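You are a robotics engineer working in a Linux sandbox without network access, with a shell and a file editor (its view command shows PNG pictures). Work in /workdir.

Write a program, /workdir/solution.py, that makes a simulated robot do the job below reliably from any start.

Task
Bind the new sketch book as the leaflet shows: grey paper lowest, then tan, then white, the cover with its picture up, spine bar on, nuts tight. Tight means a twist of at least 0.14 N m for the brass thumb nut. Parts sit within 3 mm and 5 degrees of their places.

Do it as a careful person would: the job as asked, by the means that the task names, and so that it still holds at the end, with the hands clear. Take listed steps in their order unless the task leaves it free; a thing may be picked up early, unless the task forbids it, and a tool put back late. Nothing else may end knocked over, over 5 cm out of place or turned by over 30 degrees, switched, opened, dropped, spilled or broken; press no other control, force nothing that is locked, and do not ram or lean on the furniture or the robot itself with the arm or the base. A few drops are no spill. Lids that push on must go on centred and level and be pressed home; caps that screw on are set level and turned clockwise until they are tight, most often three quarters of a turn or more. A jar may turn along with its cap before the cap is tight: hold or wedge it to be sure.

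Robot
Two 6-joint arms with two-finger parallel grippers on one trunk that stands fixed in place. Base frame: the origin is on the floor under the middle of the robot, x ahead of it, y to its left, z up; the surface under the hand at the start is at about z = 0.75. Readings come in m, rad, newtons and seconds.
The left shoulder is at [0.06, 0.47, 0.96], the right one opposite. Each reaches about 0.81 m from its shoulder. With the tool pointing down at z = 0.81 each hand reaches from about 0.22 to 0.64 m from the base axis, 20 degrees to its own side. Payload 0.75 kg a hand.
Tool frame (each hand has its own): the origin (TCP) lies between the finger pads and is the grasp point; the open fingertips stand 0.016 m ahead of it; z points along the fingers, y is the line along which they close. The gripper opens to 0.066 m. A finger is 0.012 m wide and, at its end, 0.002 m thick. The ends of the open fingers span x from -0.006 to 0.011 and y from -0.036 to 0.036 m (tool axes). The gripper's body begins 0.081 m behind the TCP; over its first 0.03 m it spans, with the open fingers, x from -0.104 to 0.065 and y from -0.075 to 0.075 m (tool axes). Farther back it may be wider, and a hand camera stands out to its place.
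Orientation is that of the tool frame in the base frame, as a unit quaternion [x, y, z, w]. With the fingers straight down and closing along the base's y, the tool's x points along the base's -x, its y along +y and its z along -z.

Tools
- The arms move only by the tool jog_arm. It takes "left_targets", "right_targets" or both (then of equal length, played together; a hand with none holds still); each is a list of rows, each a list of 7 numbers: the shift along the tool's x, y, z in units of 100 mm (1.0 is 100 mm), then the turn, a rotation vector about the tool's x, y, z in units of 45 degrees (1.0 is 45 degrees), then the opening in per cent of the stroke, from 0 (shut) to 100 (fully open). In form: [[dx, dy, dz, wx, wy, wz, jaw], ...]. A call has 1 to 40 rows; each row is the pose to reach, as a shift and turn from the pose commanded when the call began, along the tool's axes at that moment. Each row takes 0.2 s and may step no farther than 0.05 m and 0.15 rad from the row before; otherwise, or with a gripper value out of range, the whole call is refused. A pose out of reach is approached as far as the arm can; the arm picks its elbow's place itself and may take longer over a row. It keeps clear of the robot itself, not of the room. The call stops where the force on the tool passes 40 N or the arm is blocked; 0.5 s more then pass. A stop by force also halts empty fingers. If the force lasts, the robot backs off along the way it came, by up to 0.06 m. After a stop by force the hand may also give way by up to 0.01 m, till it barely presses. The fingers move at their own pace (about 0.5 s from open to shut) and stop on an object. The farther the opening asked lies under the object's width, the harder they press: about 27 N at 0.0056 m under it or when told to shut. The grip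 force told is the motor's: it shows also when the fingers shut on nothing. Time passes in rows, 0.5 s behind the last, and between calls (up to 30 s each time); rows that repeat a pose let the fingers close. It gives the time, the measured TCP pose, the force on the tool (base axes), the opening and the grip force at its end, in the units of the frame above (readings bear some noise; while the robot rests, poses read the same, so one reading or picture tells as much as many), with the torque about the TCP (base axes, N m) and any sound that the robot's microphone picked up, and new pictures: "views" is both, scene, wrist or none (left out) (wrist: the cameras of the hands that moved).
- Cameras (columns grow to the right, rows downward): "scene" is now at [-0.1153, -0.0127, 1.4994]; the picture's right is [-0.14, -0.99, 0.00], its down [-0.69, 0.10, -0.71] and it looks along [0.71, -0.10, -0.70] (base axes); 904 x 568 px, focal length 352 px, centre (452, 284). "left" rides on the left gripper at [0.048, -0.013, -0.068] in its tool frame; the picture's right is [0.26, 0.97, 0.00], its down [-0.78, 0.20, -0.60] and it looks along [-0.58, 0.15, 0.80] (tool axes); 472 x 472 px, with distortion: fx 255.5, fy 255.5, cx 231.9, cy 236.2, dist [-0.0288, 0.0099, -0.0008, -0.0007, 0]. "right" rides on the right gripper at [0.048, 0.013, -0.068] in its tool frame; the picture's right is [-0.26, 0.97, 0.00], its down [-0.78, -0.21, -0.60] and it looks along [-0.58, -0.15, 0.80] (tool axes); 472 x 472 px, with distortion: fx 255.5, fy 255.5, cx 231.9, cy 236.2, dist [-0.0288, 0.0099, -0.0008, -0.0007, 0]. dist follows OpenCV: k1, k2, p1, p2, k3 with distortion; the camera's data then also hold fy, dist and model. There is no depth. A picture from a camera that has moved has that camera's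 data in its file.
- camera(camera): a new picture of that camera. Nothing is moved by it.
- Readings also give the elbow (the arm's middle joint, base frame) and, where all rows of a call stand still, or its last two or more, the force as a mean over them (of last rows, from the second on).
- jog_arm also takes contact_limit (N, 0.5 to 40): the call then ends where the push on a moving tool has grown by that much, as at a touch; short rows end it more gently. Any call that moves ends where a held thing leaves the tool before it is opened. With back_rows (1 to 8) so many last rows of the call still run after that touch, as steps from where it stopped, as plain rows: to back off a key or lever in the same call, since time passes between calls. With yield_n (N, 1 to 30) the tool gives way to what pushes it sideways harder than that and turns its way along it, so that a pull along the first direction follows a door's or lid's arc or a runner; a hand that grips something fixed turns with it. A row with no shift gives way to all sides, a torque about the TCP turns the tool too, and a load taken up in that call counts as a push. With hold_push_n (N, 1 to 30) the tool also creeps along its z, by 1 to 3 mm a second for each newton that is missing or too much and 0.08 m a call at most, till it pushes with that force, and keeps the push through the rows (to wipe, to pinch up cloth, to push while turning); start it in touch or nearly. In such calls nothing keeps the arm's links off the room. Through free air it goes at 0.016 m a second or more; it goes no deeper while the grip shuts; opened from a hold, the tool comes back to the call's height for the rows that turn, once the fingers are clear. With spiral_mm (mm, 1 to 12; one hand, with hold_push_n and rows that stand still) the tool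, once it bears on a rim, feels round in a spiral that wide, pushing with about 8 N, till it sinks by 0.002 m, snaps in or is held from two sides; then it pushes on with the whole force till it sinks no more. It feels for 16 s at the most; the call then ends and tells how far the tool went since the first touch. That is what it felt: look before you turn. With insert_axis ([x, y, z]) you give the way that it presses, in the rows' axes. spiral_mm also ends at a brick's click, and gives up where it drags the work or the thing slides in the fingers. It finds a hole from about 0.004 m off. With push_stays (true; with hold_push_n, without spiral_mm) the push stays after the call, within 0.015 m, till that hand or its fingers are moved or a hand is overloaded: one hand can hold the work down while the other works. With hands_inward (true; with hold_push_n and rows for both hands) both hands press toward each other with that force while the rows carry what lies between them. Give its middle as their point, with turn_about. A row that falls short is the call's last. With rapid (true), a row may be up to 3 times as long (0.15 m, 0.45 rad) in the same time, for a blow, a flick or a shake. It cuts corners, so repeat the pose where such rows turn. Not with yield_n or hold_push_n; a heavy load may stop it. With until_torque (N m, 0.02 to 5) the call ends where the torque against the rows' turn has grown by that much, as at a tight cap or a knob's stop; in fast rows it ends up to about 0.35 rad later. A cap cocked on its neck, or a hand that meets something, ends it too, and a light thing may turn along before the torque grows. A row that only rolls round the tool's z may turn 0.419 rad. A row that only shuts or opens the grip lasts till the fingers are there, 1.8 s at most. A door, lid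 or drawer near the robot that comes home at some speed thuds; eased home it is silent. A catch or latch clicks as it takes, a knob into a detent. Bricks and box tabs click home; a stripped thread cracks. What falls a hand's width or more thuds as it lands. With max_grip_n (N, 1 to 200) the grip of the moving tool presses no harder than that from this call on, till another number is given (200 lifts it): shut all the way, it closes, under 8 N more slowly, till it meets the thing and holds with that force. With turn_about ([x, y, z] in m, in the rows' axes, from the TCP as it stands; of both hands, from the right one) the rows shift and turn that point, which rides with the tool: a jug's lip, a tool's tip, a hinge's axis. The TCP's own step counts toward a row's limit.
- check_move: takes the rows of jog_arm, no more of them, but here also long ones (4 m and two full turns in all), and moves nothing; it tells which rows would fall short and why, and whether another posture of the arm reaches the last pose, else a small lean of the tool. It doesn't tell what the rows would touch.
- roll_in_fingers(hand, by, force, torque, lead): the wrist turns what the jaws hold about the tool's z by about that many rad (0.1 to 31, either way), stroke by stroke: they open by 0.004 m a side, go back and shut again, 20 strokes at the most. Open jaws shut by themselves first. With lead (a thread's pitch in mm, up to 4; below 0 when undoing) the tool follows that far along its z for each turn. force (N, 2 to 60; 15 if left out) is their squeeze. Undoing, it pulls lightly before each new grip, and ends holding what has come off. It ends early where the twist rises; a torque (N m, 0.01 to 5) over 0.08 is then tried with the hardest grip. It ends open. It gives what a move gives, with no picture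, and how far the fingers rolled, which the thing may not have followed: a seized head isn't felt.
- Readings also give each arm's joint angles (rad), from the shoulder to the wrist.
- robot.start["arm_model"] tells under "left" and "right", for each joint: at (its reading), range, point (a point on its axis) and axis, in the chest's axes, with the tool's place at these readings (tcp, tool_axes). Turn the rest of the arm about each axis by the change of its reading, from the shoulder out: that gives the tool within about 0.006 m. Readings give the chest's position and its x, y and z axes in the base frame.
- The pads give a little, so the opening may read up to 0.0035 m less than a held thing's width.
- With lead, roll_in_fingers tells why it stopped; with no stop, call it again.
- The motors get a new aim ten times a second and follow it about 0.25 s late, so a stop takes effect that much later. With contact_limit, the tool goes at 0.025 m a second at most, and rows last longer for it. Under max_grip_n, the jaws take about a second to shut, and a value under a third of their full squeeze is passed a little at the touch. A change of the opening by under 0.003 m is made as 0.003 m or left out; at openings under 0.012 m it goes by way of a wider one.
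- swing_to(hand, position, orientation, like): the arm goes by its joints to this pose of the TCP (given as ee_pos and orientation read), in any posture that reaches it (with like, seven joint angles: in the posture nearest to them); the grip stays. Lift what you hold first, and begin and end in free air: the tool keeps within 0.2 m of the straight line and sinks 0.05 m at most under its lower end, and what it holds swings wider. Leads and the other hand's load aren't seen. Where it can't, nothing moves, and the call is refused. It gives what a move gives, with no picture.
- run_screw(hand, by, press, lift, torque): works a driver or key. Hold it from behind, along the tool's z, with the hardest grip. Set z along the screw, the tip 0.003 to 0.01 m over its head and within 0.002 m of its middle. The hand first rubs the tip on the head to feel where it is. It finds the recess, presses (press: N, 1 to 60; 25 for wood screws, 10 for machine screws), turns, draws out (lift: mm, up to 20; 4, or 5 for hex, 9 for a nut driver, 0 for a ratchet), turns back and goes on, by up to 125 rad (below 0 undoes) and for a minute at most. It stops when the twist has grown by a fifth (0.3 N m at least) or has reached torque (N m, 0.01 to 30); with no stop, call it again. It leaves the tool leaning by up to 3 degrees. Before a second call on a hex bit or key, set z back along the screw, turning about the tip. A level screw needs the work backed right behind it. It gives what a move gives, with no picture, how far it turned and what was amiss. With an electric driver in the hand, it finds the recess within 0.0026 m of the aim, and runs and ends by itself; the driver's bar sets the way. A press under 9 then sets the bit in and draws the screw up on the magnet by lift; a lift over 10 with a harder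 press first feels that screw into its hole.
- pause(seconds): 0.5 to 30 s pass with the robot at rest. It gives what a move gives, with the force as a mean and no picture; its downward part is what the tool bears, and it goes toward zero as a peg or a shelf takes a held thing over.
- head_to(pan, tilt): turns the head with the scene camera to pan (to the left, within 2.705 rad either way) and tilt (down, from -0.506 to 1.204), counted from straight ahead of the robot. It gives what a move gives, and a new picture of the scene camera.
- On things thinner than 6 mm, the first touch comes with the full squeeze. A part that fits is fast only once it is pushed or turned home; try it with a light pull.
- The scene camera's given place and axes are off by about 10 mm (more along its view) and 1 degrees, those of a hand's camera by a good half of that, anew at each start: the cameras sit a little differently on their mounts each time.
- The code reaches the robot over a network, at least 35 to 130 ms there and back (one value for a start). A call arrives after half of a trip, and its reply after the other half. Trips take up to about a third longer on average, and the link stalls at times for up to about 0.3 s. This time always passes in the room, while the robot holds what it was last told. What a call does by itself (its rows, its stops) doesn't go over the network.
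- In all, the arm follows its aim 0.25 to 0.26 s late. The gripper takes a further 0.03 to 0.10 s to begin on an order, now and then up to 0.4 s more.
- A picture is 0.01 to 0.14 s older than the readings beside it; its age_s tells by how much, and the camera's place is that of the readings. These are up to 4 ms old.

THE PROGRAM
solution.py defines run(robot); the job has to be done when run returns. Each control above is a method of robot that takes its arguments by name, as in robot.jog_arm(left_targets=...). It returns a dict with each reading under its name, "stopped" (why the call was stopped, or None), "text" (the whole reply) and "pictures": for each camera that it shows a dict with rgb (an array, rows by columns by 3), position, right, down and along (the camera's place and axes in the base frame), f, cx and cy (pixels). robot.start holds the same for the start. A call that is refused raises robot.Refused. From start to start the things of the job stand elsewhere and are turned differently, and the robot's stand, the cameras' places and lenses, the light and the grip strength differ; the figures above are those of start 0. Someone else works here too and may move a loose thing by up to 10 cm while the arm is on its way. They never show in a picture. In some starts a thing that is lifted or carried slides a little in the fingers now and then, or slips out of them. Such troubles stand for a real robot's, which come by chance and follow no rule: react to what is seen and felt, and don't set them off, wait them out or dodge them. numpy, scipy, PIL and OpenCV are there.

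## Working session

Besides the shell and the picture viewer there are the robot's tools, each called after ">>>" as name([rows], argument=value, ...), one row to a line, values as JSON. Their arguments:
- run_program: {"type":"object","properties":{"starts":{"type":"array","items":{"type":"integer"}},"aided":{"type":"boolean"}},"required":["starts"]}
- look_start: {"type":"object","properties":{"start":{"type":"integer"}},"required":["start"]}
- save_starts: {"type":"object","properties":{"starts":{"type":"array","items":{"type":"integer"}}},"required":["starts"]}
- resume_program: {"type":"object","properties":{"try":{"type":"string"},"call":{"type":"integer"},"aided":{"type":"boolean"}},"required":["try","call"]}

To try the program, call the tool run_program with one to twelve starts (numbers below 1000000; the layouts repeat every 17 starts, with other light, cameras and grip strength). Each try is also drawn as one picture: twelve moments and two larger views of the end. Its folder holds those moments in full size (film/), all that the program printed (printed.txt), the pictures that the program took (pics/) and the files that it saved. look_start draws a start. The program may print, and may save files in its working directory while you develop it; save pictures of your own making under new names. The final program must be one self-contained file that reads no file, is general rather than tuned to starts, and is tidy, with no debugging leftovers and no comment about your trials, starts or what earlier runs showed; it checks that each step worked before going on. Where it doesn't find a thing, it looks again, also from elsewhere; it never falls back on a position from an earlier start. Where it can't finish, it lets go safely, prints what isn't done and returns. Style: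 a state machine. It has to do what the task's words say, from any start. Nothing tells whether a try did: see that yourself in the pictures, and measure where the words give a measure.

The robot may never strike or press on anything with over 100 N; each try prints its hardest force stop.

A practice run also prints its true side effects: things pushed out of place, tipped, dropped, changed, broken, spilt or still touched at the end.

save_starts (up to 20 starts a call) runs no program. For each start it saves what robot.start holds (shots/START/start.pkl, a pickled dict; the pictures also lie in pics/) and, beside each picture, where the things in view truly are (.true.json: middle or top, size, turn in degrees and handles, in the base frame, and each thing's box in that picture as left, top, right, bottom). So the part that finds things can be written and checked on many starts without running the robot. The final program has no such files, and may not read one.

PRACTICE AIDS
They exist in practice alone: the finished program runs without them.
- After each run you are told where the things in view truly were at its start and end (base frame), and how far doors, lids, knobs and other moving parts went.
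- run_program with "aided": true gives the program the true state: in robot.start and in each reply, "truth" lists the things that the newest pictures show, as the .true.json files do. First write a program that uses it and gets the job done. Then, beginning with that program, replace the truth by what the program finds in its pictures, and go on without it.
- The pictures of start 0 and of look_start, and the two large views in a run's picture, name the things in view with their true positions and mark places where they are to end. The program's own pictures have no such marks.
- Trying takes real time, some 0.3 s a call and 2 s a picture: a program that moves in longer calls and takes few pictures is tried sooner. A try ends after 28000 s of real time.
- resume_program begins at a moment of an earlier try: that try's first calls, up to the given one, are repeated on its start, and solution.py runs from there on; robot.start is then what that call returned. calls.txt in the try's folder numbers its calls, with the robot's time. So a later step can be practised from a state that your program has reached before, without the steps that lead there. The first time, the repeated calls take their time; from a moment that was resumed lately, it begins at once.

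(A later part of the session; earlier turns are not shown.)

```bash
cd /workdir && sed -n 1,520p src/h_job.py
```

```text
# ------------------------------------------------------------------ the job

TABLE_HEIGHT = 0.75
TRAVEL_X, TRAVEL_Z = 0.08, 0.11
HEAD_POSES = ((0.0, 0.9), (-0.15, 0.8), (0.15, 1.0))
WATCH = shifted(0.005, 0.085, 0.14) @ turned(Z, -90) @ turned(Y, -15) @ DOWN       # the left hand over the posts
SIDE_VIEW = shifted(-0.002, 0.155, 0.085) @ turned(Z, -90) @ turned(Y, -20) @ DOWN
LOOKOUTS = ((-0.13, 0.20, 0.22, 0), (0, 0.22, 0.22, 0), (-0.02, 0.11, 0.15, -40), (-0.08, 0.36, 0.22, 0),
            (-0.12, 0.06, 0.22, -60), (0.08, 0.32, 0.20, -20), (0.06, 0.10, 0.17, -70), (-0.05, 0.30, 0.25, 90))
CLEARINGS = ((-0.09, 0.24), (-0.08, 0.17), (-0.02, 0.255), (0.06, 0.24))
PLATE_LOOKOUTS = ((-0.13, -0.14, 0), (-0.14, -0.20, 50), (-0.15, -0.10, 25), (-0.14, -0.27, 0), (-0.12, -0.03, 40))
FALLS = (shifted(-0.07, -0.13, 0.035) @ turned(Y, -12), shifted(-0.07, -0.15, 0.07) @ turned(X, -35),
         shifted(-0.05, -0.25, 0.035), shifted(-0.06, -0.02, 0.04))      # about where a plate's middle may land
ASIDE = shifted(-0.1, 0.25, 0.25) @ DOWN      # the left hand out of the way, and the room that it takes there
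LEFT_ROOM = [block((-0.5, 0.1), (0.16, 0.6), (0.2, 1), DARK)]
OVER_BOOK = shifted(z=0.11) @ turned(X, -40)      # a plate on its way to the posts
FINGERTIPS = shifted(-0.0043, 0, -0.016)      # the tool's pose from the middle of its fingertips
# A plate goes onto the posts tilted about x and y, which keeps the gripper off the board and the arm off the robot.
THREAD_TILTS = ((-10, 0), (-11, 1), (-12, 2), (-14, 2))
LIFT = 0.265                      # takes a plate over its neighbours even if it has slid down in the fingers
NUT_OPENING, STROKE_OPENING, BAR_OPENING = 0.034, 0.030, 0.042
NUT_WIDTH, THREAD_PITCH, GRIP_Z, HOVER = 0.0198, 0.0008, 0.0588, 0.022
BOOK_PLAY = 0.0025                # how far the book may slide out of its jig before it is drawn back
STAY, PRESS = (0.5, 0.8), (1.15, 1.3)    # for Hand.lean_down
LONG_STROKE, HARD_STROKE = 5.4, 1.8      # rad
TIGHT_TWIST, FULL_TWIST = 0.17, 0.25     # readings, which include some 0.03 N m of the wrist's friction
MOST_STATES, MOST_TROUBLES, MOST_STROKES = 400, 25, 16


def posture_for(hold):
    """The right arm's posture with a plate that it holds from the side or by its free end."""
    return WRIST_UP if hold[0, 2] > 0.6 else WRIST_DOWN


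class Job(Bench):
    """The state machine. Each state is a method that returns the next one, or raises Trouble."""

    def __init__(self, robot):
        super().__init__()
        self.link = Link(robot)
        self.left, self.right = Hand(self.link, "left"), Hand(self.link, "right")
        self.surveyed = False
        self.held = None           # the tool's pose in the frame of what it holds
        self.loose = None          # the pose of the thing that is to be picked up
        self.strokes = Counter()   # post -> hard strokes made on its nut
        self.troubles = 0

    @property
    def carrier(self):
        """The hand whose turn it is."""
        return self.right if self.part in PLATES else self.left

    @property
    def change(self):
        """From -1 to 1 and different after each trouble, so that no try is repeated exactly."""
        return math.sin(2 * self.troubles)

    @property
    def slid(self):
        """Whether a plate is held so far off its place that the gripper's motor could meet those in the rack."""
        return self.part in PLATES and (norm((self.held - self.part.hold)[:2, 3]) > 0.018
                                        or lean(inv(self.part.hold) @ self.held) > 20)

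    def run(self):
        state = self.find_board
        for count in itertools.count():
            say('==', state.__name__); save_state(self, state.__name__)
            try:
                state = state()
            except Trouble as trouble:
                print(f"{state.__name__}: {trouble}")
                say('TROUBLE', trouble)
                self.troubles += 1
                state = self.recover
            if state is None or debug_stop(state):
                return
            if count > MOST_STATES or self.troubles > MOST_TROUBLES:
                state = self.give_up

    # ---- the left hand's ways

    def travel(self, T, opening=0):
        """Takes the left hand to T. It turns and changes its opening where it is clear of the book and the leaflet."""
        hand = self.left
        up, over = (shifted(z=max(0, TRAVEL_Z - U[2, 3])) @ U for U in (hand.tool, T))
        start, end = (shifted(min(0, TRAVEL_X - U[0, 3])) @ U for U in (up, over))
        if norm(start - hand.tool) > 0.01:
            hand.withdraw(up, start, step=0.025)
        hand.opening = opening
        hand.swing(end)
        if norm(end - T) > 0:
            hand.move(over, T, step=0.025)

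    def watch_from(self, T):
        """Takes the open left hand to T, unless it is there."""
        if norm(to_twist(inv(self.left.tool) @ T)) > 0.02:
            self.travel(T, STROKE)
            self.left.settle(T, 0.003)

    def lookouts(self):
        """Pictures of the board from one place after another."""
        for x, y, z, way in LOOKOUTS:
            self.travel(self.left.within_reach(shifted(x, y, z) @ turned(Z, way) @ DOWN), STROKE)
            yield self.bearings(self.left, 2000)

    def choose(self, options, width, but=None, onward=()):
        """The cheapest of (cost, pose) options where the left hand has room, also on its way there and on; or None."""
        hand, obstacles = self.left, self.obstacles(but)
        for _, wanted in sorted(options, key=lambda option: option[0]):
            if hand.stretch(wanted) < REACH:
                T = self.off_ground(wanted, width)
                way = (T, T @ shifted(z=-0.035), shifted(z=0.035) @ T, *(shift @ T for shift in onward))
                if norm(T - wanted) < 0.006 and all(hand.fits(U, obstacles, width) for U in way):
                    return T
        return None

    def nudge(self, start, steps, but=None):
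        """Moves the left hand's shut fingertips from a point by some shifts, flat side first. False without room."""
        hand, way = self.left, steps[-1]
        poses = (pose(start) @ turned(Z, hand.outwards(start) + turn) @ turned(Y, -pitch)
                 @ turned(Z, roll) @ DOWN @ FINGERTIPS
                 for pitch in range(0, 51, 5) for turn in range(-60, 61, 10) for roll in range(-160, 181, 20))
        options = ((lean(T @ DOWN) - 30 * abs(T[:2, 1] @ unit(way[:2])), T) for T in poses)
        T = self.choose(options, 0, but, [shifted(*s * way[:2]) for s in (0.3, 0.6, 1)])
        if T is None:
            return False
        self.travel(T @ shifted(z=-0.03))
        self.bearings(hand, 1000)
        hand.move(T, step=0.01)
        hand.settle(T, 0.0015)
        hand.move(*(pose(step) @ T for step in steps), step=0.004)
        hand.withdraw(hand.tool @ shifted(z=-0.03))
        return True

    # ---- states: getting to know the place

    def find_board(self):
        self.surveyed = False
        for hand, side in ((self.left, 1), (self.right, -1)):
            hand.start_afresh()
            hand.withdraw(shifted(z=max(0, 1.06 - hand.tool[2, 3])) @ hand.tool, step=0.035)
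            hand.opening = STROKE
            hand.go([hand.solve(shifted(0.32, 0.58 * side, 1.06) @ DOWN)])
        pan, tilt = HEAD_POSES[self.troubles % len(HEAD_POSES)]
        self.link.call("head_to", pan=pan, tilt=tilt)
        view = self.link.view("scene")
        guess = shifted(0.475, 0, TABLE_HEIGHT - TABLE_Z)
        fit = find(view, BOARD + self.stack[-1:], placed(guess, SURROUNDINGS + self.stack[:-1]), guess,
                   spread([0.05, 0.07, 0.01], [1, 1, 4]), 8000, 3)
        if fit.share < 0.45:
            raise Trouble("the board with the jig isn't found")
        eye = view.pose[:3, 3]
        middle = eye + rot(np.cross(fit.place[:3, 2], Z)) @ (fit.place[:3, 3] - eye)
        for hand in (self.left, self.right):
            hand.board = level(pose(middle, fit.place[:3, :3]), TABLE_HEIGHT - TABLE_Z)
            if not hand.learn_seat(hand.look(), [block((-2, 2), (-2, 2), (-0.1, TABLE_Z), TABLE.colour)]):
                raise Trouble(f"the {hand.side} camera doesn't see its fingers")
        return self.survey

    def survey(self):
        """Lets each hand learn its errors from several pictures of the board."""
        rounds = {self.right: (shifted(-0.14, -0.14, 0.28) @ turned(Y, -15),
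                               shifted(-0.12, -0.12, 0.28) @ turned(Z, 50) @ turned(Y, -10),
                               shifted(-0.14, -0.27, 0.28)),
                  self.left: (shifted(-0.13, 0.20, 0.22), shifted(0, 0.22, 0.22),
                              shifted(-0.02, 0.11, 0.15) @ turned(Z, -40))}
        for hand, poses in rounds.items():
            seen = 0
            for T in poses:
                hand.move(hand.within_reach(T @ DOWN))
                self.bearings(hand, 4000)
                seen += not hand.lost
            if seen < 2:
                raise Trouble(f"the {hand.side} camera doesn't find the board")
        return self.study_rack if len(self.rack) == len(PLATES) else self.take_up

    def study_rack(self):
        hand = self.right
        for x, y, z in ((-0.14, -0.27, 0.28), (-0.17, -0.29, 0.25), (-0.17, -0.24, 0.25)):
            hand.move(hand.within_reach(shifted(x, y, z) @ DOWN))
            rack = read_rack(self.bearings(hand, 4000), BOARD + SURROUNDINGS)
            if rack:
                self.rack = rack
                return self.take_up
        raise Trouble("the papers and the cover aren't told apart in the rack")

    def take_up(self):
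        """Takes the work up with empty hands, by what is left to do."""
        self.surveyed = True
        if self.part is None:
            return self.check_posts
        return self.take_plate if self.part.name in self.rack else self.check_part

    # ---- states: the papers and the cover

    def grasp_plate(self, place, offset=np.eye(4)):
        self.right.move(place @ self.part.hold @ offset, step=0.015)
        self.right.settle(place @ self.part.hold @ offset, 0.002)
        self.close_on_plate(place)

    def close_on_plate(self, place):
        hand, part = self.right, self.part
        hand.grip(0)
        say('width', hand.width, self.link.now['right_finger_force'], tw(inv(place @ part.hold) @ hand.tool))
        if not hand.holds(part.size[2]):
            raise Trouble(f"the {part.name} isn't between the fingers")
        self.held = inv(place) @ hand.tool

    def take_plate(self):
        """Grasps the next plate in the rack and draws it out of its slot."""
        hand, part = self.right, self.part
        self.watch_from(WATCH)
        before = self.rack[part.name] @ part.hold @ shifted(z=-0.05)
        above = hand.solve(shifted(z=0.10) @ before, WRIST_UP)
        if above is None:
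            raise Trouble(f"the {part.name} is out of reach")
        hand.opening = 0.030
        hand.go([above])
        hand.move(before)
        hand.settle(before, 0.003)
        view = self.bearings(hand, 2000, landmarks=self.rack_solids())
        for play, samples in ((RACK_PLAY, 600), (spread([0.015, 0.003, 0.004], [2, 2, 2]), 5000)):
            fit = find(view, [part.solid], self.scenery(but=part), self.rack[part.name], play, samples)
            if fit.share > 0.6:
                break
        say('in rack', tw(inv(self.rack[part.name]) @ fit.place), round(fit.share, 2))
        if fit.share < (0.7 if hand.lost else 0.4):
            raise Trouble(f"the {part.name} isn't seen in the rack")
        self.grasp_plate(fit.place)
        self.loose = fit.place
        hand.move(shifted(z=0.04) @ self.loose @ part.hold, step=0.01)
        return self.lift_plate

    def lift_plate(self):
        hand, part = self.right, self.part
        hand.move(shifted(z=LIFT) @ self.loose @ part.hold, step=0.025)
        if not hand.holds(part.size[2]):
            raise Trouble(f"the {part.name} has left the fingers")
        del self.rack[part.name]
        return self.carry_plate

    def retake_plate(self):
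        """Takes a plate again that hangs on the tip of a post, with its near edge in the air."""
        hand, offset = self.right, shifted(z=0.015 - self.part.grip[0]) @ turned(X, 4)
        grasp = self.loose @ self.part.hold @ offset
        before = grasp @ shifted(z=-0.045)
        if not hand.allowed([shifted(z=0.05) @ before, before, grasp]):
            return self.wipe_plate
        hand.opening = 0.015
        hand.move(shifted(z=0.05) @ before, before)
        hand.settle(before, 0.0015)
        self.grasp_plate(self.loose, offset)
        return self.thread_part

    def standing_place(self):
        """For a plate on its edge: in front of the gap between the book and the rack, and in the right arm's plane."""
        further = np.interp(self.right.root(self.right.errors)[1, 3], (-0.49, -0.36), (0, 1))
        foot = np.array([-0.1 + 0.04 * further, -0.175 + 0.03 * further, self.part.size[1] / 2 - self.part.hole_y])
        return pose(foot) @ turned(Z, self.right.outwards(foot)) @ turned(X, -90)

    def route_plate(self, place, posture):
        """Takes the held plate to a place, whatever turning of the wrist that needs."""
        self.watch_from(ASIDE)
        self.right.route(self.right.solve(place @ self.held, posture), self.scenery() + LEFT_ROOM,
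                         apply(inv(self.held), self.part.face()))
        if not self.right.holds(self.part.size[2]):
            raise Trouble(f"the {self.part.name} has left the fingers")

    def regrip_plate(self):
        """Stands the plate on the board, and slides the loose fingers along its edges to their proper place."""
        hand, part, standing = self.right, self.part, self.standing_place()
        self.route_plate(shifted(z=0.04) @ standing, WRIST_LEVEL)
        down = shifted(z=-0.002) @ standing @ self.held
        hand.slide(down)
        hand.slide(down)
        say('standing', tw(inv(down) @ hand.tool), hand.angles.round(2), self.link.now['right_wrist_force'])
        hand.grip(0.013)
        if self.held[0, 3] > part.corner[0] + 0.05:
            hand.slide(standing @ part.hold_at(part.corner + 0.012, -45))
        hand.slide(standing @ part.hold)
        hand.slide(standing @ part.hold)
        self.close_on_plate(standing)
        hand.slide(shifted(z=0.06) @ hand.tool)
        return self.raise_plate

    def raise_plate(self):
        self.route_plate(OVER_BOOK, posture_for(self.held))
        self.watch_from(WATCH)
        return self.bring_plate

    def watch_part(self, wide=False):
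        """The pose of the held plate or bar as the left hand's camera sees it. It may have slid in the fingers."""
        hand, part = self.carrier, self.part
        if not hand.holds(part.size[1 if part is BAR else 2]):
            raise Trouble(f"the {part.name} has left the fingers")
        guess, fingers = hand.tool @ inv(self.held), placed(hand.tool, Finger.pair(hand.width))
        view = self.bearings(self.left, 600 * (hand is self.left), fingers + [part.solid.at(guess)])
        guess, fingers = hand.tool @ inv(self.held), placed(hand.tool, Finger.pair(hand.width))
        search = functools.partial(find, view, [part.solid], self.scenery(but=part) + fingers)
        fit = Fit(guess) if wide else search(guess, spread(0.002, 1))
        for slide, turn, samples in ((0.012, 8, 12000), (0.03, 12, 30000)):
            if fit.share < 0.6:
                rough = search(guess, adjoint(self.held) @ spread([slide, 0.003, slide], [2.5, turn, 2.5]), samples)
                hole_by_hole = [search(rough.place @ shifted(x), spread(0.003, 1.5)) for x in POST_X]
                fit = max(fit, rough, *hole_by_hole, key=lambda fit: fit.share * fit.count)
                say('in hand', tw(inv(guess) @ fit.place), round(fit.share, 2), ((inv(fit.place) @ hand.tool)[:3, 3] * 1000).round(1))
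        if fit.share < 0.5:
            raise Trouble(f"the {part.name} isn't seen in the hand")
        self.held = inv(fit.place) @ hand.tool
        return fit.place

    def carry_plate(self):
        self.right.move(shifted(-0.01, -0.12, LIFT) @ turned(X, -70) @ self.held, OVER_BOOK @ self.held, step=0.025)
        return self.bring_plate

    def bring_plate(self):
        """Measures the book and the plate over it, and brings the holes near the posts."""
        plate = [self.part.solid.at(OVER_BOOK)]
        self.find_book(self.bearings(self.left, 600, plate, trust_book=False), plate)
        self.watch_part(wide=True)
        if self.slid:
            return self.regrip_plate
        self.right.move(self.book @ shifted(0, 0.05, 0.085) @ turned(X, -15) @ self.held, step=0.015)
        return self.thread_part

    def thread_tilt(self):
        """The least tilt with which the arm can take the held part down the posts and then draw back."""
        if self.part is BAR:
            return np.eye(4)
        for about_x, about_y in THREAD_TILTS:
            tilt = turned(Y, about_y) @ turned(X, about_x)
            lowest = self.on_post(0, TIP_Z - 0.011) @ tilt @ self.held
            if self.right.allowed([lowest, shifted(-0.045) @ lowest]):
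                break
        say('tilt', about_x, about_y)
        return tilt

    def thread_part(self):
        """Steers the three holes onto the posts. Where the part stays on their tips, it tries a little to the side."""
        hand, aside, stalls = self.carrier, np.zeros(3), 0
        tilt, aim = self.thread_tilt(), 0.005
        for _ in range(40):
            holes = (apply(inv(self.book) @ self.watch_part(), np.outer(POST_X, X))
                     - [[x, POST_Y, TIP_Z] for x in POST_X])
            high = holes[:, 2].max()
            say('holes', (holes * 1000).round(1).tolist(), 'aim', round(aim * 1000, 1), 'aside', (aside * 1000).round(1), self.link.now[hand.side + '_wrist_force'])
            if high < -0.005:
                return self.release_bar if self.part is BAR else self.release_plate
            if self.slid:
                raise Trouble(f"the {self.part.name} has slid in the fingers, or the board has moved")
            if aim < -0.003 and high > -0.002:
                stalls += 1
                aside = rot(Z * 2.4 * stalls) @ X * 0.0008 * math.sqrt(stalls // 2)
            miss = norm((holes - aside)[:, :2], axis=1).max()
            if miss < 0.0015 or high < -0.002:
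                aim = max(high - 0.005, -0.008)
            else:
                aim = 0.004 if miss > 0.003 else min(max(high, 0.001), 0.003)
            hand.move(self.on_post(0, TIP_Z + aim) @ pose(aside) @ tilt @ self.held, step=0.01)
        raise Trouble(f"the {self.part.name} doesn't go onto the posts")

    def release_plate(self):
        """Opens as far as the lower finger stays off the stack, and draws the fingers out sideways.

        The cover lies so high that it would tip off a post that way, so the fingers leave it over its free end.
        """
        hand = self.right
        over = (hand.tool @ shifted(z=0.016))[:2, 3] + np.array(COVER.size[:2]) / 2
        hand.grip(np.clip(2 * (hand.tool[2, 3] - self.stack_z - 0.5 * over[0]), 0.018, STROKE), rows=4)
        self.held = None
        out = (shifted(y=-over[1] - 0.025) if self.part is COVER else shifted(x=-over[0] - 0.018)) @ hand.tool
        hand.move(out, step=0.008)
        hand.withdraw(shifted(-0.01, 0, 0.05) @ out, shifted(-0.01, 0, 0.22) @ out @ turned(Z, -45), step=0.035)
        return self.check_part

    def wipe_plate(self):
        """Wipes a plate that has swivelled onto the jig's rim back into its place."""
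        here, there = (apply(T, [0, -0.08, self.part.size[2]]) for T in (self.loose, self.on_post(0, self.stack_z)))
        self.nudge(here, [np.array([np.clip(3 * (there[0] - here[0]), -0.006, 0.006), -0.004, -0.007])])
        raise Trouble(f"the {self.part.name} had to be wiped into its place")

    def check_part(self):
        """Looks whether the part lies flat in its place."""
        part = self.part
        for T in (WATCH, SIDE_VIEW, shifted(-0.03, 0, 0.04) @ WATCH):
            self.watch_from(T)
            lying = [part.solid.at(self.on_post(0, self.stack_z))]
            view = self.bearings(self.left, 600 * (part is BAR), lying, trust_book=False)
            self.find_posts(view, lying)
            seat = self.on_post(0, self.stack_z)
            fit = find(view, [part.solid], self.scenery(), seat, spread([0.001, 0.002, 0.004], [2, 2, 1]))
            miss = inv(seat) @ fit.place
            say('seated', tw(miss), round(fit.share, 2))
            if part in PLATES and not shows_colour(view, self.scenery() + lying, part.colour, self.stack[-1].colour):
                continue
            if (fit.share > 0.6 and norm(miss[:2, 3]) < 0.003 and abs(miss[2, 3]) < 0.0025
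                    and lean(miss) < 1.3 + (part is BAR)):
                break
            if fit.share > 0.7 and part in PLATES and miss[2, 3] > 0.001:
                self.loose = fit.place
                return self.retake_plate if (miss @ part.hold)[2, 3] > 0.014 else self.wipe_plate
        else:
            return self.find_bar if part is BAR else self.find_plate
        fit = find(view, [part.solid], self.scenery(), seat, spread([0.0007, 0.0007, 0], [0, 0, 0.7]), 0)
        if part is COVER and not shows_picture(view, fit.place):
            print("The cover's picture isn't up.")
            return self.give_up
        self.stack.append(part.solid.at(inv(self.book) @ fit.place))
        return self.take_plate if self.part in PLATES else self.find_bar if self.part else self.find_nuts

    # ---- states: a plate that has fallen

    def find_plate(self):
        hand, part, views = self.right, self.part, []
        self.watch_from(ASIDE)
        hand.opening, scenery = STROKE, self.scenery(but=part)
        for x, y, way in PLATE_LOOKOUTS:
            T = hand.within_reach(shifted(x, y + 0.01 * self.change, 0.28) @ turned(Z, way) @ DOWN)
            hand.route(hand.solve(T), scenery + LEFT_ROOM)
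            views.append(self.bearings(hand, 4000))
            for guess in FALLS if len(views) > 1 else ():
                self.loose = spot_plate(views[-2:], scenery, part, guess)
                if self.loose is None:
                    continue
                if part is COVER and not any(shows_picture(view, self.loose) for view in views[-2:]):
                    self.loose = self.loose @ part.flipped
                self.rack.pop(part.name, None)
                say('lies', tw(self.loose @ part.solid.place))
                return self.scoop_plate
        raise Trouble(f"the {part.name} isn't found")

    def scoops(self):
        """Grasps of the fallen plate that the right hand has room for, best first: hold, pose, opening and posture.

        The fingers may point down more steeply than the plate lies. It then tilts into line as it is lifted.
        """
        def fits(poses, width, near):
            return all(apply(hand.board @ U, -WRIST * Z)[0] > 0.2 and hand.fits(U, scenery, width, near) for U in poses)

        hand, part, scenery, options = self.right, self.part, self.scenery(), []
        sides = [self.loose] if part is COVER else [self.loose, self.loose @ part.flipped]
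        holds = [hold for hold in part.makeshift_holds() if fits([self.standing_place() @ hold], 0.013, WRIST_LEVEL)
                 and fits([shifted(z=z) @ OVER_BOOK @ hold for z in (-0.015, 0)], 0.013, posture_for(hold))]
        for place, hold, pitch in itertools.product(sides, holds, range(0, 46, 5)):
            T = place @ hold @ shifted(z=0.004) @ turned(X, math.copysign(pitch, place[2, 2])) @ shifted(z=-0.004)
            cost = abs(pitch + 5 * self.change) + 100 * norm((hold - part.hold)[:3, 3])
            options.append((cost, hold, T, 0.014 + 0.028 * math.tan(pitch * DEG)))
        for _, hold, T, opening in sorted(options, key=lambda option: option[0]):
            way = [T, *(shifted(z=z) @ T @ shifted(z=-0.04) for z in (0, 0.04, 0.08)), shifted(z=0.1) @ T]
            for posture in (posture_for(hold), WRIST_UP, WRIST_DOWN):
                near = hand.solve(T, posture)
                if near is not None and fits(way, opening, near):
                    say('scoop', len(holds), (hold[:2, 3] * 1000).round(), round(math.atan2(-hold[0, 2], hold[1, 2]) / DEG), 'pitch', round(math.atan((opening - 0.014) / 0.028) / DEG), near.round(1))
                    yield hold, T, opening, near
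                    break

    def scoop_plate(self):
        """Takes the fallen plate by an edge that stands free, and lifts it."""
        hand, part, plate = self.right, self.part, [self.part.solid.at(self.loose)]
        for hold, grasp, hand.opening, near in itertools.islice(self.scoops(), 0, 12, 3):
            before = grasp @ shifted(z=-0.04)
            hand.route(hand.solve(shifted(z=0.08) @ before, near), self.scenery() + plate + LEFT_ROOM)
            if hand.allowed([before, grasp]):
                break
        else:
            return self.drag_plate
        hand.move(before, step=0.02)
        for back in (0.02, 0):
            self.bearings(hand, 2000, landmarks=plate + self.rack_solids())
            hand.move(grasp @ shifted(z=-back), step=0.01)
        hand.settle(grasp, 0.002)
        hand.grip(0)
        say('width', hand.width)
        lowest = apply(grasp @ inv(hold), part.face())[:, 2].min()
        hand.withdraw(shifted(z=max(0.1, 0.1 - lowest)) @ grasp, step=0.008)
        say('width', hand.width)
        if not hand.holds(part.size[2]):
            raise Trouble(f"the fallen {part.name} isn't between the fingers")
        self.held = hold
        return self.raise_plate

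    def drag_plate(self):
        """Tips the fallen plate level by the part of it that is over the book, and draws it further on."""
        points = apply(self.loose, self.part.face())
        tips = min(points, key=lambda p: norm(p[:2] - [-0.01, -0.04]))
        middle = points.mean(0)
        tips = tips + 0.015 * unit(middle - tips)
        down = np.array([0, 0, self.stack_z + self.part.size[2] - 0.003 - tips[2]])
        if ground(self.scenery(), tips[:2])[0] < BACK_Z or not self.nudge(tips, [down, down + np.r_[[-0.035, -0.06] - middle[:2], 0]]):
            raise Trouble(f"the fallen {self.part.name} can't be taken where it lies")
        raise Trouble(f"the fallen {self.part.name} had to be drawn onto the book")

    # ---- states: the spine bar

    def find_bar(self):
        self.right.go([np.r_[0.2, self.right.angles[1:]]])
        for view in self.lookouts():
            self.spots, self.loose = self.loose_nuts(view), spot_bar(view, self.scenery())
            if self.loose is not None:
                return self.take_bar
        raise Trouble("the spine bar isn't found")

    def take_bar(self):
        hand, options = self.left, []
        for end, pitch in itertools.product((0, 180), range(-35, 30, 5)):
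            hold = turned(Y, pitch) @ DOWN @ shifted(-0.004, 0, -0.014)
            if hand.stretch(self.on_post(0, TIP_Z + 0.02) @ hold) < REACH:
                bar = self.loose @ turned(Z, end)
                options.append((abs(pitch + 10 + 10 * self.change) + abs(heading(bar)), bar @ hold))
        grasp = self.choose(options, BAR_OPENING)
        if grasp is None:
            raise Trouble("the hand has no room to take the spine bar")
        bar = self.loose @ turned(Z, 180 * ((inv(self.loose) @ grasp)[0, 0] > 0))
        hold = inv(bar) @ grasp
        self.travel(grasp @ shifted(z=-0.035), BAR_OPENING)
        for back in (0.012, 0):
            view = self.bearings(hand, 1500, [BAR.solid.at(bar)])
            fit = find(view, [BAR.solid], self.scenery(), bar, spread([0.002, 0.002, 0.001], 1))
            say('bar', tw(bar), tw(fit.place), round(fit.share, 2))
            if fit.share < 0.4:
```

```bash
cd /workdir && sed -n 520,950p src/h_job.py
```

```text
            if fit.share < 0.4:
                raise Trouble("the spine bar isn't where it was seen")
            bar = fit.place
            hand.move(bar @ hold @ shifted(z=-back), step=0.015)
        hand.settle(bar @ hold, 0.0015)
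        hand.grip(0)
        say('width', hand.width)
        if not hand.holds(BAR.size[1]):
            raise Trouble("the spine bar isn't between the fingers")
        self.held = inv(bar) @ hand.tool
        return self.carry_bar

    def carry_bar(self):
        self.travel(self.on_post(0, TIP_Z + 0.015) @ self.held)
        self.watch_part(wide=True)
        return self.thread_part

    def release_bar(self):
        hand = self.left
        hand.move(self.on_post(0, self.stack_z + 0.004) @ self.held, step=0.005)
        hand.grip(BAR_OPENING)
        self.held = None
        hand.withdraw(hand.tool @ shifted(z=-0.05))
        return self.check_part

    # ---- states: fetching a nut

    def find_nuts(self):
        self.spots = []
        for count, view in enumerate(self.lookouts()):
            self.spots += [p for p in self.loose_nuts(view) if all(norm(p - q) > 0.02 for q in self.spots)]
            if len(self.spots) >= len(self.free_posts) and count >= self.troubles % 4:
                break
        say('spots', np.round(self.spots, 3).tolist())
        if not self.spots:
            raise Trouble("no loose nut is found")
        self.spots.sort(key=lambda p: self.left.stretch(pose(p) @ DOWN))
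        self.spots.insert(0, self.spots.pop(self.troubles % len(self.spots)))
        return self.study_nut

    def nut_views(self, spot, turn_wanted, earlier):
        """Poses for a close picture of a nut, cheapest where it is in plain sight from a new side."""
        for turn, height, pitch in itertools.product(range(-120, 121, 15), (0.05, 0.07, 0.09), range(0, -41, -10)):
            T = (pose(spot) @ turned(Z, self.left.outwards(spot) + turn) @ turned(Y, pitch) @ DOWN
                 @ shifted(0.035, 0, -height))
            eye = (T @ self.left.mount)[:3, 3]
            if self.left.stretch(T) < REACH and all(norm(np.cross(unit(eye - spot), unit(other - spot))) > 0.3
                                                    for other in earlier):
                yield abs(turn - turn_wanted) + 1000 * height + 0.5 * abs(pitch) + 800 * self.hidden(spot, eye), T

    def study_nut(self):
        """Looks at the first loose nut from two sides to see how it lies."""
        hand, sights = self.left, []
        for side in (-1, 1):
            spot, earlier = self.spots[0], [view.pose[:3, 3] for view, _ in sights]
            T = self.choose(self.nut_views(spot, 55 * side + 30 * self.change, earlier), STROKE, spot)
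            if T is None:
                raise Trouble("the hand has no room to look at a nut")
            self.travel(T, STROKE)
            view = self.bearings(hand, 1500)
            self.spots[0] = min(self.loose_nuts(view), key=lambda p: norm(p - spot), default=spot + 1)
            if norm(self.spots[0] - spot) > 0.025:
                raise Trouble("a nut isn't where it was seen")
            sights.append((view, self.spots[0]))
        self.loose = resting_nut(sights, self.scenery())
        if self.loose is None:
            raise Trouble("it isn't plain how a nut lies")
        return self.take_nut

    def over_nut(self, nut, tips):
        """The left tool's pose round a nut with its tips at a height, leaning as far as the arm's reach needs."""
        head = apply(nut, [0, 0, 0.002])
        for pitch in range(30):
            T = (pose(head) @ turned(Z, self.left.outwards(head)) @ turned(Y, -pitch) @ DOWN
                 @ shifted(z=head[2] - tips - 0.016 - 0.0001 * pitch))
            if self.left.stretch(T) < REACH:
                break
        return T

    def nut_grasps(self, slants):
        """Grasps of the nut, cheapest where it needs the least turning before it can go on the farthest free post."""
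        wanted = -lean(self.over_nut(self.on_post(max(self.free_posts), ON_TIP_Z + HOVER), ON_TIP_Z + HOVER) @ DOWN)
        tilt, head = lean(self.loose), apply(self.loose, [0, 0, 0.002])
        outwards, top = self.left.outwards(head), math.atan2(self.loose[1, 2], self.loose[0, 2]) / DEG
        ways = ([(top, tilt), (top + 180, -tilt)] if 10 < tilt < 170
                else [(outwards + turn, tilt) for turn in range(-170, 171, 10)])
        for (way, tilt), pitch, slant in itertools.product(ways, range(-40, 39, 2), slants):
            cost = 0.03 * abs((way - outwards - 60 * self.change + 180) % 360 - 180) + 10 * abs(slant)
            if abs(tilt) < 10:
                cost += abs(pitch - wanted) + 10 * (pitch > wanted + 0.5)
            else:
                cost += (2 * max(0, abs(pitch - tilt) - 39) + 0.1 * max(abs(pitch), abs(pitch - tilt))
                         + 3 * (pitch < -20))
            yield cost, (pose(head) @ turned(Z, way) @ turned(Y, pitch) @ turned(X, slant) @ DOWN
                         @ shifted(-0.003, 0, -0.012))

    def sight_nut(self):
        """Corrects the loose nut's pose by a picture. Returns whether it shows there."""
        view = self.bearings(self.left, 1000)
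        fit = find_nut(view, self.scenery(), self.loose, samples=300)
        say('nut', tw(inv(self.loose) @ fit.place), round(fit.share, 2), shows_brass(view, fit.place))
        seen = fit.share > (0.3 if shows_brass(view, fit.place) else 0.45)
        if seen:
            self.loose = fit.place
        return seen

    def take_nut(self):
        """Grasps the nut. With little room the fingers take it aslant, and it is set down in the open first."""
        hand = self.left
        for opening, slants in ((NUT_OPENING, [0]), (NUT_WIDTH + 0.008, range(-24, 25, 8))):
            grasp = self.choose(self.nut_grasps(slants), opening, self.loose[:3, 3])
            if grasp is not None:
                break
        else:
            return self.rake_nut
        self.travel(grasp @ shifted(z=-0.03), opening)
        hold = inv(self.loose) @ grasp
        for back in (0.008, 0):
            if not self.sight_nut() and self.hidden(self.loose[:3, 3], hand.camera[:3, 3]) < 0.3:
                raise Trouble("the nut isn't where it was seen")
            hand.move(self.loose @ hold @ shifted(z=-back), step=0.012)
        hand.settle(self.loose @ hold, 0.0013, 5)
        hand.grip(0)
        say('width', hand.width)
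        if not hand.holds(NUT_WIDTH):
            raise Trouble("the nut isn't between the fingers")
        self.sight_nut()
        self.held = inv(self.loose) @ hand.tool
        say('in hand', tw(inv(hold) @ self.held), (inv(self.held)[:3, 3] * 1000).round(1), 'pitch', round(lean(hand.tool @ DOWN)))
        del self.spots[0]
        return self.carry_nut if lean(self.loose) < 10 and abs(hold[2, 1]) < 0.1 else self.right_nut

    def rake_nut(self):
        """Rakes a nut out of a corner where it can't be grasped, with the shut fingertips behind it."""
        middle = self.loose[:3, 3]
        ring = np.array([rot(Z * degrees * DEG) @ X for degrees in range(0, 360, 10)])

        def blocked(way):
            swept = np.vstack([middle + s * way + r * ring
                               for s, r in ((0.25, 0.009), (0.5, 0.011), (0.75, 0.015), (1, 0.02))])
            return np.mean(ground(self.obstacles(middle), swept[:, :2]) > middle[2])

        ways = sorted(0.06 * ring, key=lambda way: 2 * blocked(way) + self.left.stretch(pose(middle + way) @ DOWN))
        if any(self.nudge(middle - 0.35 * way - 0.002 * Z, [way], middle) for way in ways[:6]):
            raise Trouble("a nut had to be raked out of a corner")
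        raise Trouble("the hand has no room to take a nut")

    def right_nut(self):
        """Sets the nut down in the open, as nearly upright as the wrist can turn it."""
        hand, options = self.left, []
        for (x, y), turn, pitch in itertools.product(CLEARINGS, range(-150, 151, 30), range(-40, 39, 2)):
            spot = np.array([x, y, 0])
            T = pose(spot) @ turned(Z, hand.outwards(spot) + turn) @ turned(Y, pitch) @ DOWN @ shifted(z=-0.012)
            nut = T @ inv(self.held)
            lowest = min(solid.at(nut).lowest() for solid in NUT)
            crowded = any(norm(p[:2] - spot[:2]) < 0.06 for p in self.spots)
            cost = lean(nut) + 0.03 * abs(turn) + 2 * CLEARINGS.index((x, y)) + 100 * crowded
            options.append((cost, shifted(z=max(0.0005 - lowest, 0.005)) @ T))
        T = self.choose(options, NUT_OPENING)
        if T is None:
            raise Trouble("the hand has no room to set a nut down")
        self.travel(shifted(z=0.025) @ T)
        self.bearings(hand, 1000, placed(hand.tool @ inv(self.held), NUT))
        if not hand.holds(NUT_WIDTH):
            raise Trouble("the nut has left the fingers")
        hand.move(shifted(z=0.005) @ T, step=0.01)
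        hand.settle(T, 0.0015, 5)
        self.spots.insert(0, (hand.tool @ inv(self.held))[:3, 3])
        say('set down', tw(hand.tool @ inv(self.held)), 'lean', lean(hand.tool @ inv(self.held)))
        hand.grip(NUT_OPENING)
        self.held = None
        hand.withdraw(hand.tool @ shifted(z=-0.03), step=0.012)
        return self.study_nut

    def carry_nut(self):
        """Brings the nut near the farthest free post that it can reach, to where the camera sees all the posts."""
        hand = self.left
        hold = turned(Z, -heading(self.held @ DOWN)) @ self.held
        for x, turn in itertools.product(sorted(self.free_posts, reverse=True), (0, 150)):
            above = self.on_post(x, ON_TIP_Z + HOVER)
            outwards = hand.outwards(above[:3, 3])
            way = turned(Z, outwards + turn - heading(self.book))
            T = above @ way @ hold
            if hand.stretch(T) < REACH + 0.004 and hand.solve(T) is not None:
                self.post, self.held = x, way @ hold
                self.travel(pose(rot(Z * outwards * DEG) @ [-0.025, 0, 0.025]) @ T)
                return self.seat_nut
        return self.right_nut

    def watch_held_nut(self):
        """A picture and the held nut's pose in it. It may have slid in the fingers."""
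        hand = self.left
        if not hand.holds(NUT_WIDTH):
            raise Trouble("the nut has left the fingers")
        view = self.bearings(hand, 400, placed(hand.tool @ inv(self.held), NUT))
        guess = hand.tool @ inv(self.held)
        fit = find(view, NUT, self.scenery(), guess, spread([0.0015, 0.0015, 0.001], 0), 300, 3)
        say('   slid', tw(inv(guess) @ fit.place), round(fit.share, 2))
        if fit.share < 0.55:
            sigma = adjoint(self.held) @ spread([0.003, 0.0005, 0.003], [2, 12, 0])
            wide = find(view, NUT, self.scenery(), guess, sigma, 3000, 3)
            say('   slid wide', tw(inv(guess) @ wide.place), round(wide.share, 2))
            fit = wide if wide.share > fit.share + 0.15 else fit
        if fit.share < 0.3:
            raise Trouble("the nut isn't seen in the fingers")
        self.held = inv(fit.place) @ hand.tool
        return view, fit.place

    def steer_nut(self, height, follow=False):
        """Moves the held nut to a height over its seat on the post's tip. Returns its miss and the line of sight."""
        self.left.move(self.on_post(self.post, ON_TIP_Z + height) @ self.held, step=0.008)
        view, nut = self.watch_held_nut()
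        if follow:
            self.follow_book(view, placed(nut, NUT))
        miss, sight = (nut - self.on_post(self.post, ON_TIP_Z))[:3, 3], unit((nut - view.pose)[:3, 3])
        say('nut-post', (miss * 1000).round(1), 'aim', height * 1000, self.link.now['left_wrist_force'], 'across %.1f along %.1f' % (norm(np.cross(miss, sight)) * 1000, miss @ sight * 1000))
        return miss, sight

    def press_nut(self, within):
        """Presses the nut onto its post. A picture tells its miss best across the line of sight."""
        for press in range(3):
            miss, sight = self.steer_nut(-0.002, follow=press > 0)
            if math.hypot(norm(np.cross(miss, sight)), miss @ sight / 2) < within + 0.0001 * press:
                return True
            if norm(miss[:2]) > (0.004 if miss[2] < 0.003 else 0.0015):
                break
        return False

    def nut_has_caught(self):
        """Lifts the nut a little. If the book comes along, the nut is on its thread, and both are set down again."""
        hand, pressed, tip = self.left, self.left.tool, shifted(self.post, POST_Y, ON_TIP_Z)
        hand.settle(shifted(z=0.008) @ pressed, 0.002)
        nut = hand.tool @ inv(self.held)
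        fit = find(hand.look(), self.surface(), BOARD + SURROUNDINGS + placed(nut, NUT),
                   shifted(z=0.004) @ self.book, adjoint(tip) @ spread([0.0015, 0.0015, 0.004], 1.5), 3000)
        rise, gap = (fit.place @ tip)[2, 3] - ON_TIP_Z, norm((nut - fit.place @ tip)[:3, 3])
        say('pull', tw(inv(self.book @ tip) @ fit.place @ tip), round(fit.share, 2), 'rise %.1f gap %.1f hand %.1f' % (rise * 1000, gap * 1000, (hand.tool - pressed)[2, 3] * 1000))
        caught = fit.share > 0.4 and rise > 0.003 and gap < 0.004
        if caught:
            hand.lower(pressed, 0.001)
        return caught

    def seat_nut(self):
        """Steers the nut over the tip of its post and presses it on."""
        view, nut = self.watch_held_nut()
        self.find_posts(view, placed(nut, NUT))
        self.left.move(self.on_post(self.post, ON_TIP_Z + HOVER) @ self.held, step=0.015)
        leeways = [0.0016, 0.0018, 0.002, 0.002]
        for _ in range(12):
            miss, _ = self.steer_nut(0.008)
            if norm(miss[:2]) > (0.004 if miss[2] < 0.003 else 0.0015):
                continue
            if self.press_nut(leeways.pop(0)) or self.nut_has_caught():
                self.heights[self.post], self.held = ON_TIP_Z, None
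                self.leave_nut()
                return self.turn_nut
            if not leeways:
                break
        raise Trouble("the nut doesn't go onto its post")

    # ---- states: screwing a nut down

    def leave_nut(self):
        self.left.grip(STROKE_OPENING, 2)
        self.left.withdraw(self.left.tool @ shifted(z=self.left.tool[2, 3] - 0.086), step=0.012)

    def watch_screwed_nut(self):
        """Measures where the book lies. Returns the pose of the nut on its post."""
        height = self.heights[self.post]
        nut = placed(self.on_post(self.post, height), NUT)
        view = self.bearings(self.left, 400, nut, trust_book=False)
        self.find_book(view, nut, play=0)
        seen = nut_on_post(view, self.scenery(), self.on_post(self.post, height), 0.0015, 0.3)
        if seen is None:
            raise Trouble("the nut isn't seen on its post")
        sight = seen[:3, 3] - view.pose[:3, 3]
        say('nut on post', ((seen[:3, 3] + sight * (height - seen[2, 3]) / sight[2]) * 1000).round(1), 0)
        return pose(sight * (height - seen[2, 3]) / sight[2]) @ seen

    def grip_nut(self, roll, squeeze, inside):
        """Turns the open hand back to a roll and takes the nut again, so far inside the pads.

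        Until it is surely on the thread, the nut is pressed onto its post.
        """
        hand, height = self.left, self.heights[self.post]
        fresh = height > ON_TIP_Z - THREAD_PITCH
        T = self.over_nut(self.on_post(self.post, height), 0.070)
        if lean(inv(T) @ hand.tool) > 2 or norm((T - hand.tool)[:3, 3]) > 0.01:
            hand.swing(T)
        hand.roll(roll - hand.angles[5])
        T = self.over_nut(self.watch_screwed_nut(), max(GRIP_Z, height - 0.003))
        hand.lower(shifted(y=0.0007) @ T @ turned(Z, heading(inv(T) @ hand.tool)) @ shifted(-inside),
                   0.0011 if fresh else 0.0015)
        report(self, 'low')
        hand.opening = NUT_WIDTH - squeeze
        hand.lean_down(*STAY, rows=2)
        if not hand.holds(NUT_WIDTH, 0.002):
            raise Trouble("the nut on the post isn't between the fingers")
        if fresh:
            hand.lean_down(*PRESS)
        elif self.book[1, 3] < -BOOK_PLAY:
            hand.move(shifted(y=-self.book[1, 3]) @ hand.tool, step=0.005)
            hand.lean_down(*STAY)
            self.book[1, 3] = 0
        report(self, 'shut')

    def turn_nut(self):
        """One long stroke with a light grip. The last one ends short of where the nut bears on the bar."""
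        hand = self.left
        left_over = (self.heights[self.post] - SEATED_Z) / THREAD_PITCH * 2 * math.pi
        if left_over < HARD_STROKE / 3:
            return self.tighten_nut
        stroke = min(LONG_STROKE, left_over)
        self.grip_nut(-stroke / 2, 0.003, 0.001)
        start = hand.angles[5]  # dev
        hand.roll(stroke, 0.3)
        self.heights[self.post] -= stroke / (2 * math.pi) * THREAD_PITCH
        report(self, 'turned %.2f firm 0 height %.1f' % (hand.angles[5] - start, self.heights[self.post] * 1000))
        self.leave_nut()
        return self.turn_nut

    def tighten_nut(self):
        """Turns the nut on in small steps with the hardest grip, until the twist is full or the stroke is over.

        A hand that leans also works against the post, which adds to the reading.
        """
        hand, twists = self.left, [0]
        self.grip_nut(-HARD_STROKE / 2, 0.0073, 0.003)
        self.strokes[self.post] += 1
        excess = 0.002 * lean(hand.tool @ DOWN)
        full, tight = FULL_TWIST + 2 * excess, max(TIGHT_TWIST, 0.22 - 0.01 * self.strokes[self.post]) + excess
        while (hand.holds(NUT_WIDTH, 0.002) and twists[-1] < full and hand.angles[5] < HARD_STROKE / 2
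               and len(twists) < 30):
            hand.roll(np.clip((full + 0.03 - twists[-1]) / 2, 0.04, 0.1))
            twists.append(hand.twist)
        report(self, 'turned %.2f firm %d height %.1f' % (hand.angles[5] + 0.9, max(twists) > tight, self.heights[self.post] * 1000))
        say('   twists', np.round(twists, 2).tolist())
        self.leave_nut()
        self.firm[self.post] += int(max(twists) > tight)
        return self.check_posts

    def check_posts(self):
        """Looks from the side which posts bear a nut and how far down it is, and picks what to do next.

        Once all nuts are on, each is tightened again, since its neighbours may have relieved it.
        """
        hand, self.post = self.left, None
        self.travel(self.book @ shifted(y=0.008 * self.change) @ SIDE_VIEW, STROKE)
        view = self.bearings(hand, 1500)
        self.find_book(view)
        reckoned, self.heights = self.heights, {}
        for x in POST_X:
            nut = nut_on_post(view, self.scenery(), self.on_post(x, (SEATED_Z + ON_TIP_Z) / 2), 0.0007, 0.45)
            if nut is not None and nut[2, 3] > reckoned.get(x, 0) + 0.0009 + 0.0001 * self.strokes[x]:
                self.heights[x], self.firm[x] = nut[2, 3], 0
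            elif nut is not None or self.firm[x]:
                self.heights[x] = reckoned[x]
        say('on posts', self.heights, dict(self.firm), dict(self.strokes))
        due = [x for x in self.heights if self.firm[x] < (1 if self.free_posts else 2)]
        if not due and not self.free_posts and self.book[1, 3] < -BOOK_PLAY and self.firm[0] < 4:
            due = [0]
        if not due:
            return self.find_nuts if self.free_posts else self.finish
        self.post = min(due, key=lambda x: (self.firm[x], -x))
        if self.strokes[self.post] >= MOST_STROKES:
            return self.give_up
        self.travel(self.over_nut(self.on_post(self.post, self.heights[self.post]), 0.070), STROKE_OPENING)
        return self.turn_nut

    # ---- states: the end, and mishaps

    def finish(self):
        self.travel(ASIDE, STROKE)
        print("The sketch book is bound.")

    def recover(self):
        """Goes on after a trouble, by what the hand holds and whether the hands still know where the board is."""
        if not self.surveyed:
            return self.find_board
        hand, part = self.carrier, self.part
        hand.doubt_board(0.002)
        if self.held is not None and hand.holds(part.size[1 if part is BAR else 2] if part else NUT_WIDTH):
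            if part is None and norm((hand.tool @ inv(self.held)
                                      - self.on_post(self.post or 0, ON_TIP_Z))[:3, 3]) > 0.004:
                return self.right_nut
            if part and part.name in self.rack:
                return self.lift_plate
            if part:
                hand.withdraw(shifted(z=0.05) @ hand.tool, step=0.01)
                if part is BAR:
                    return self.carry_bar
                hand.move(OVER_BOOK @ self.held, step=0.015)
                return self.bring_plate
        if self.held is not None or (hand.opening < STROKE and hand.tool[2, 3] < 0.2):
            self.let_go(hand)
        return self.find_board if max(self.left.lost, self.right.lost) > 2 else self.take_up

    def let_go(self, hand):
        """Opens the hand where it is and draws it back."""
        self.held = None
        hand.grip(max(hand.opening, min(STROKE, hand.width + 0.012)))
        hand.withdraw(hand.tool @ shifted(z=-0.05), step=0.015)

    def give_up(self):
        """Lowers what is held onto what lies under it, lets go and tells what isn't done."""
        hand = self.carrier
        try:
            if self.held is not None:
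                solids = placed(hand.tool @ inv(self.held), [self.part.solid] if self.part else NUT)
                points = np.vstack([solid.outline(-Z)[0] for solid in solids]
                                   + [apply(hand.tool, hand_skin(hand.width))])
                gap = (points[:, 2] - np.maximum(ground(self.scenery(), points[:, :2]), TABLE_Z)).min()
                hand.move(shifted(z=min(0, 0.001 - gap)) @ hand.tool, step=0.01)
            if self.surveyed:
                self.let_go(hand)
                hand.withdraw(shifted(z=0.08) @ hand.tool)
        except Trouble as trouble:
            print(f"give_up: {trouble}")
        missing = [f"the {part.name} isn't on" for part in PARTS[len(self.stack) - 1:]]
        print("Not done: "
              + ", ".join(missing + [f"{sum(not self.firm[x] for x in POST_X)} of the nuts aren't tight."]))


def run(robot):
    Job(robot).run()
```

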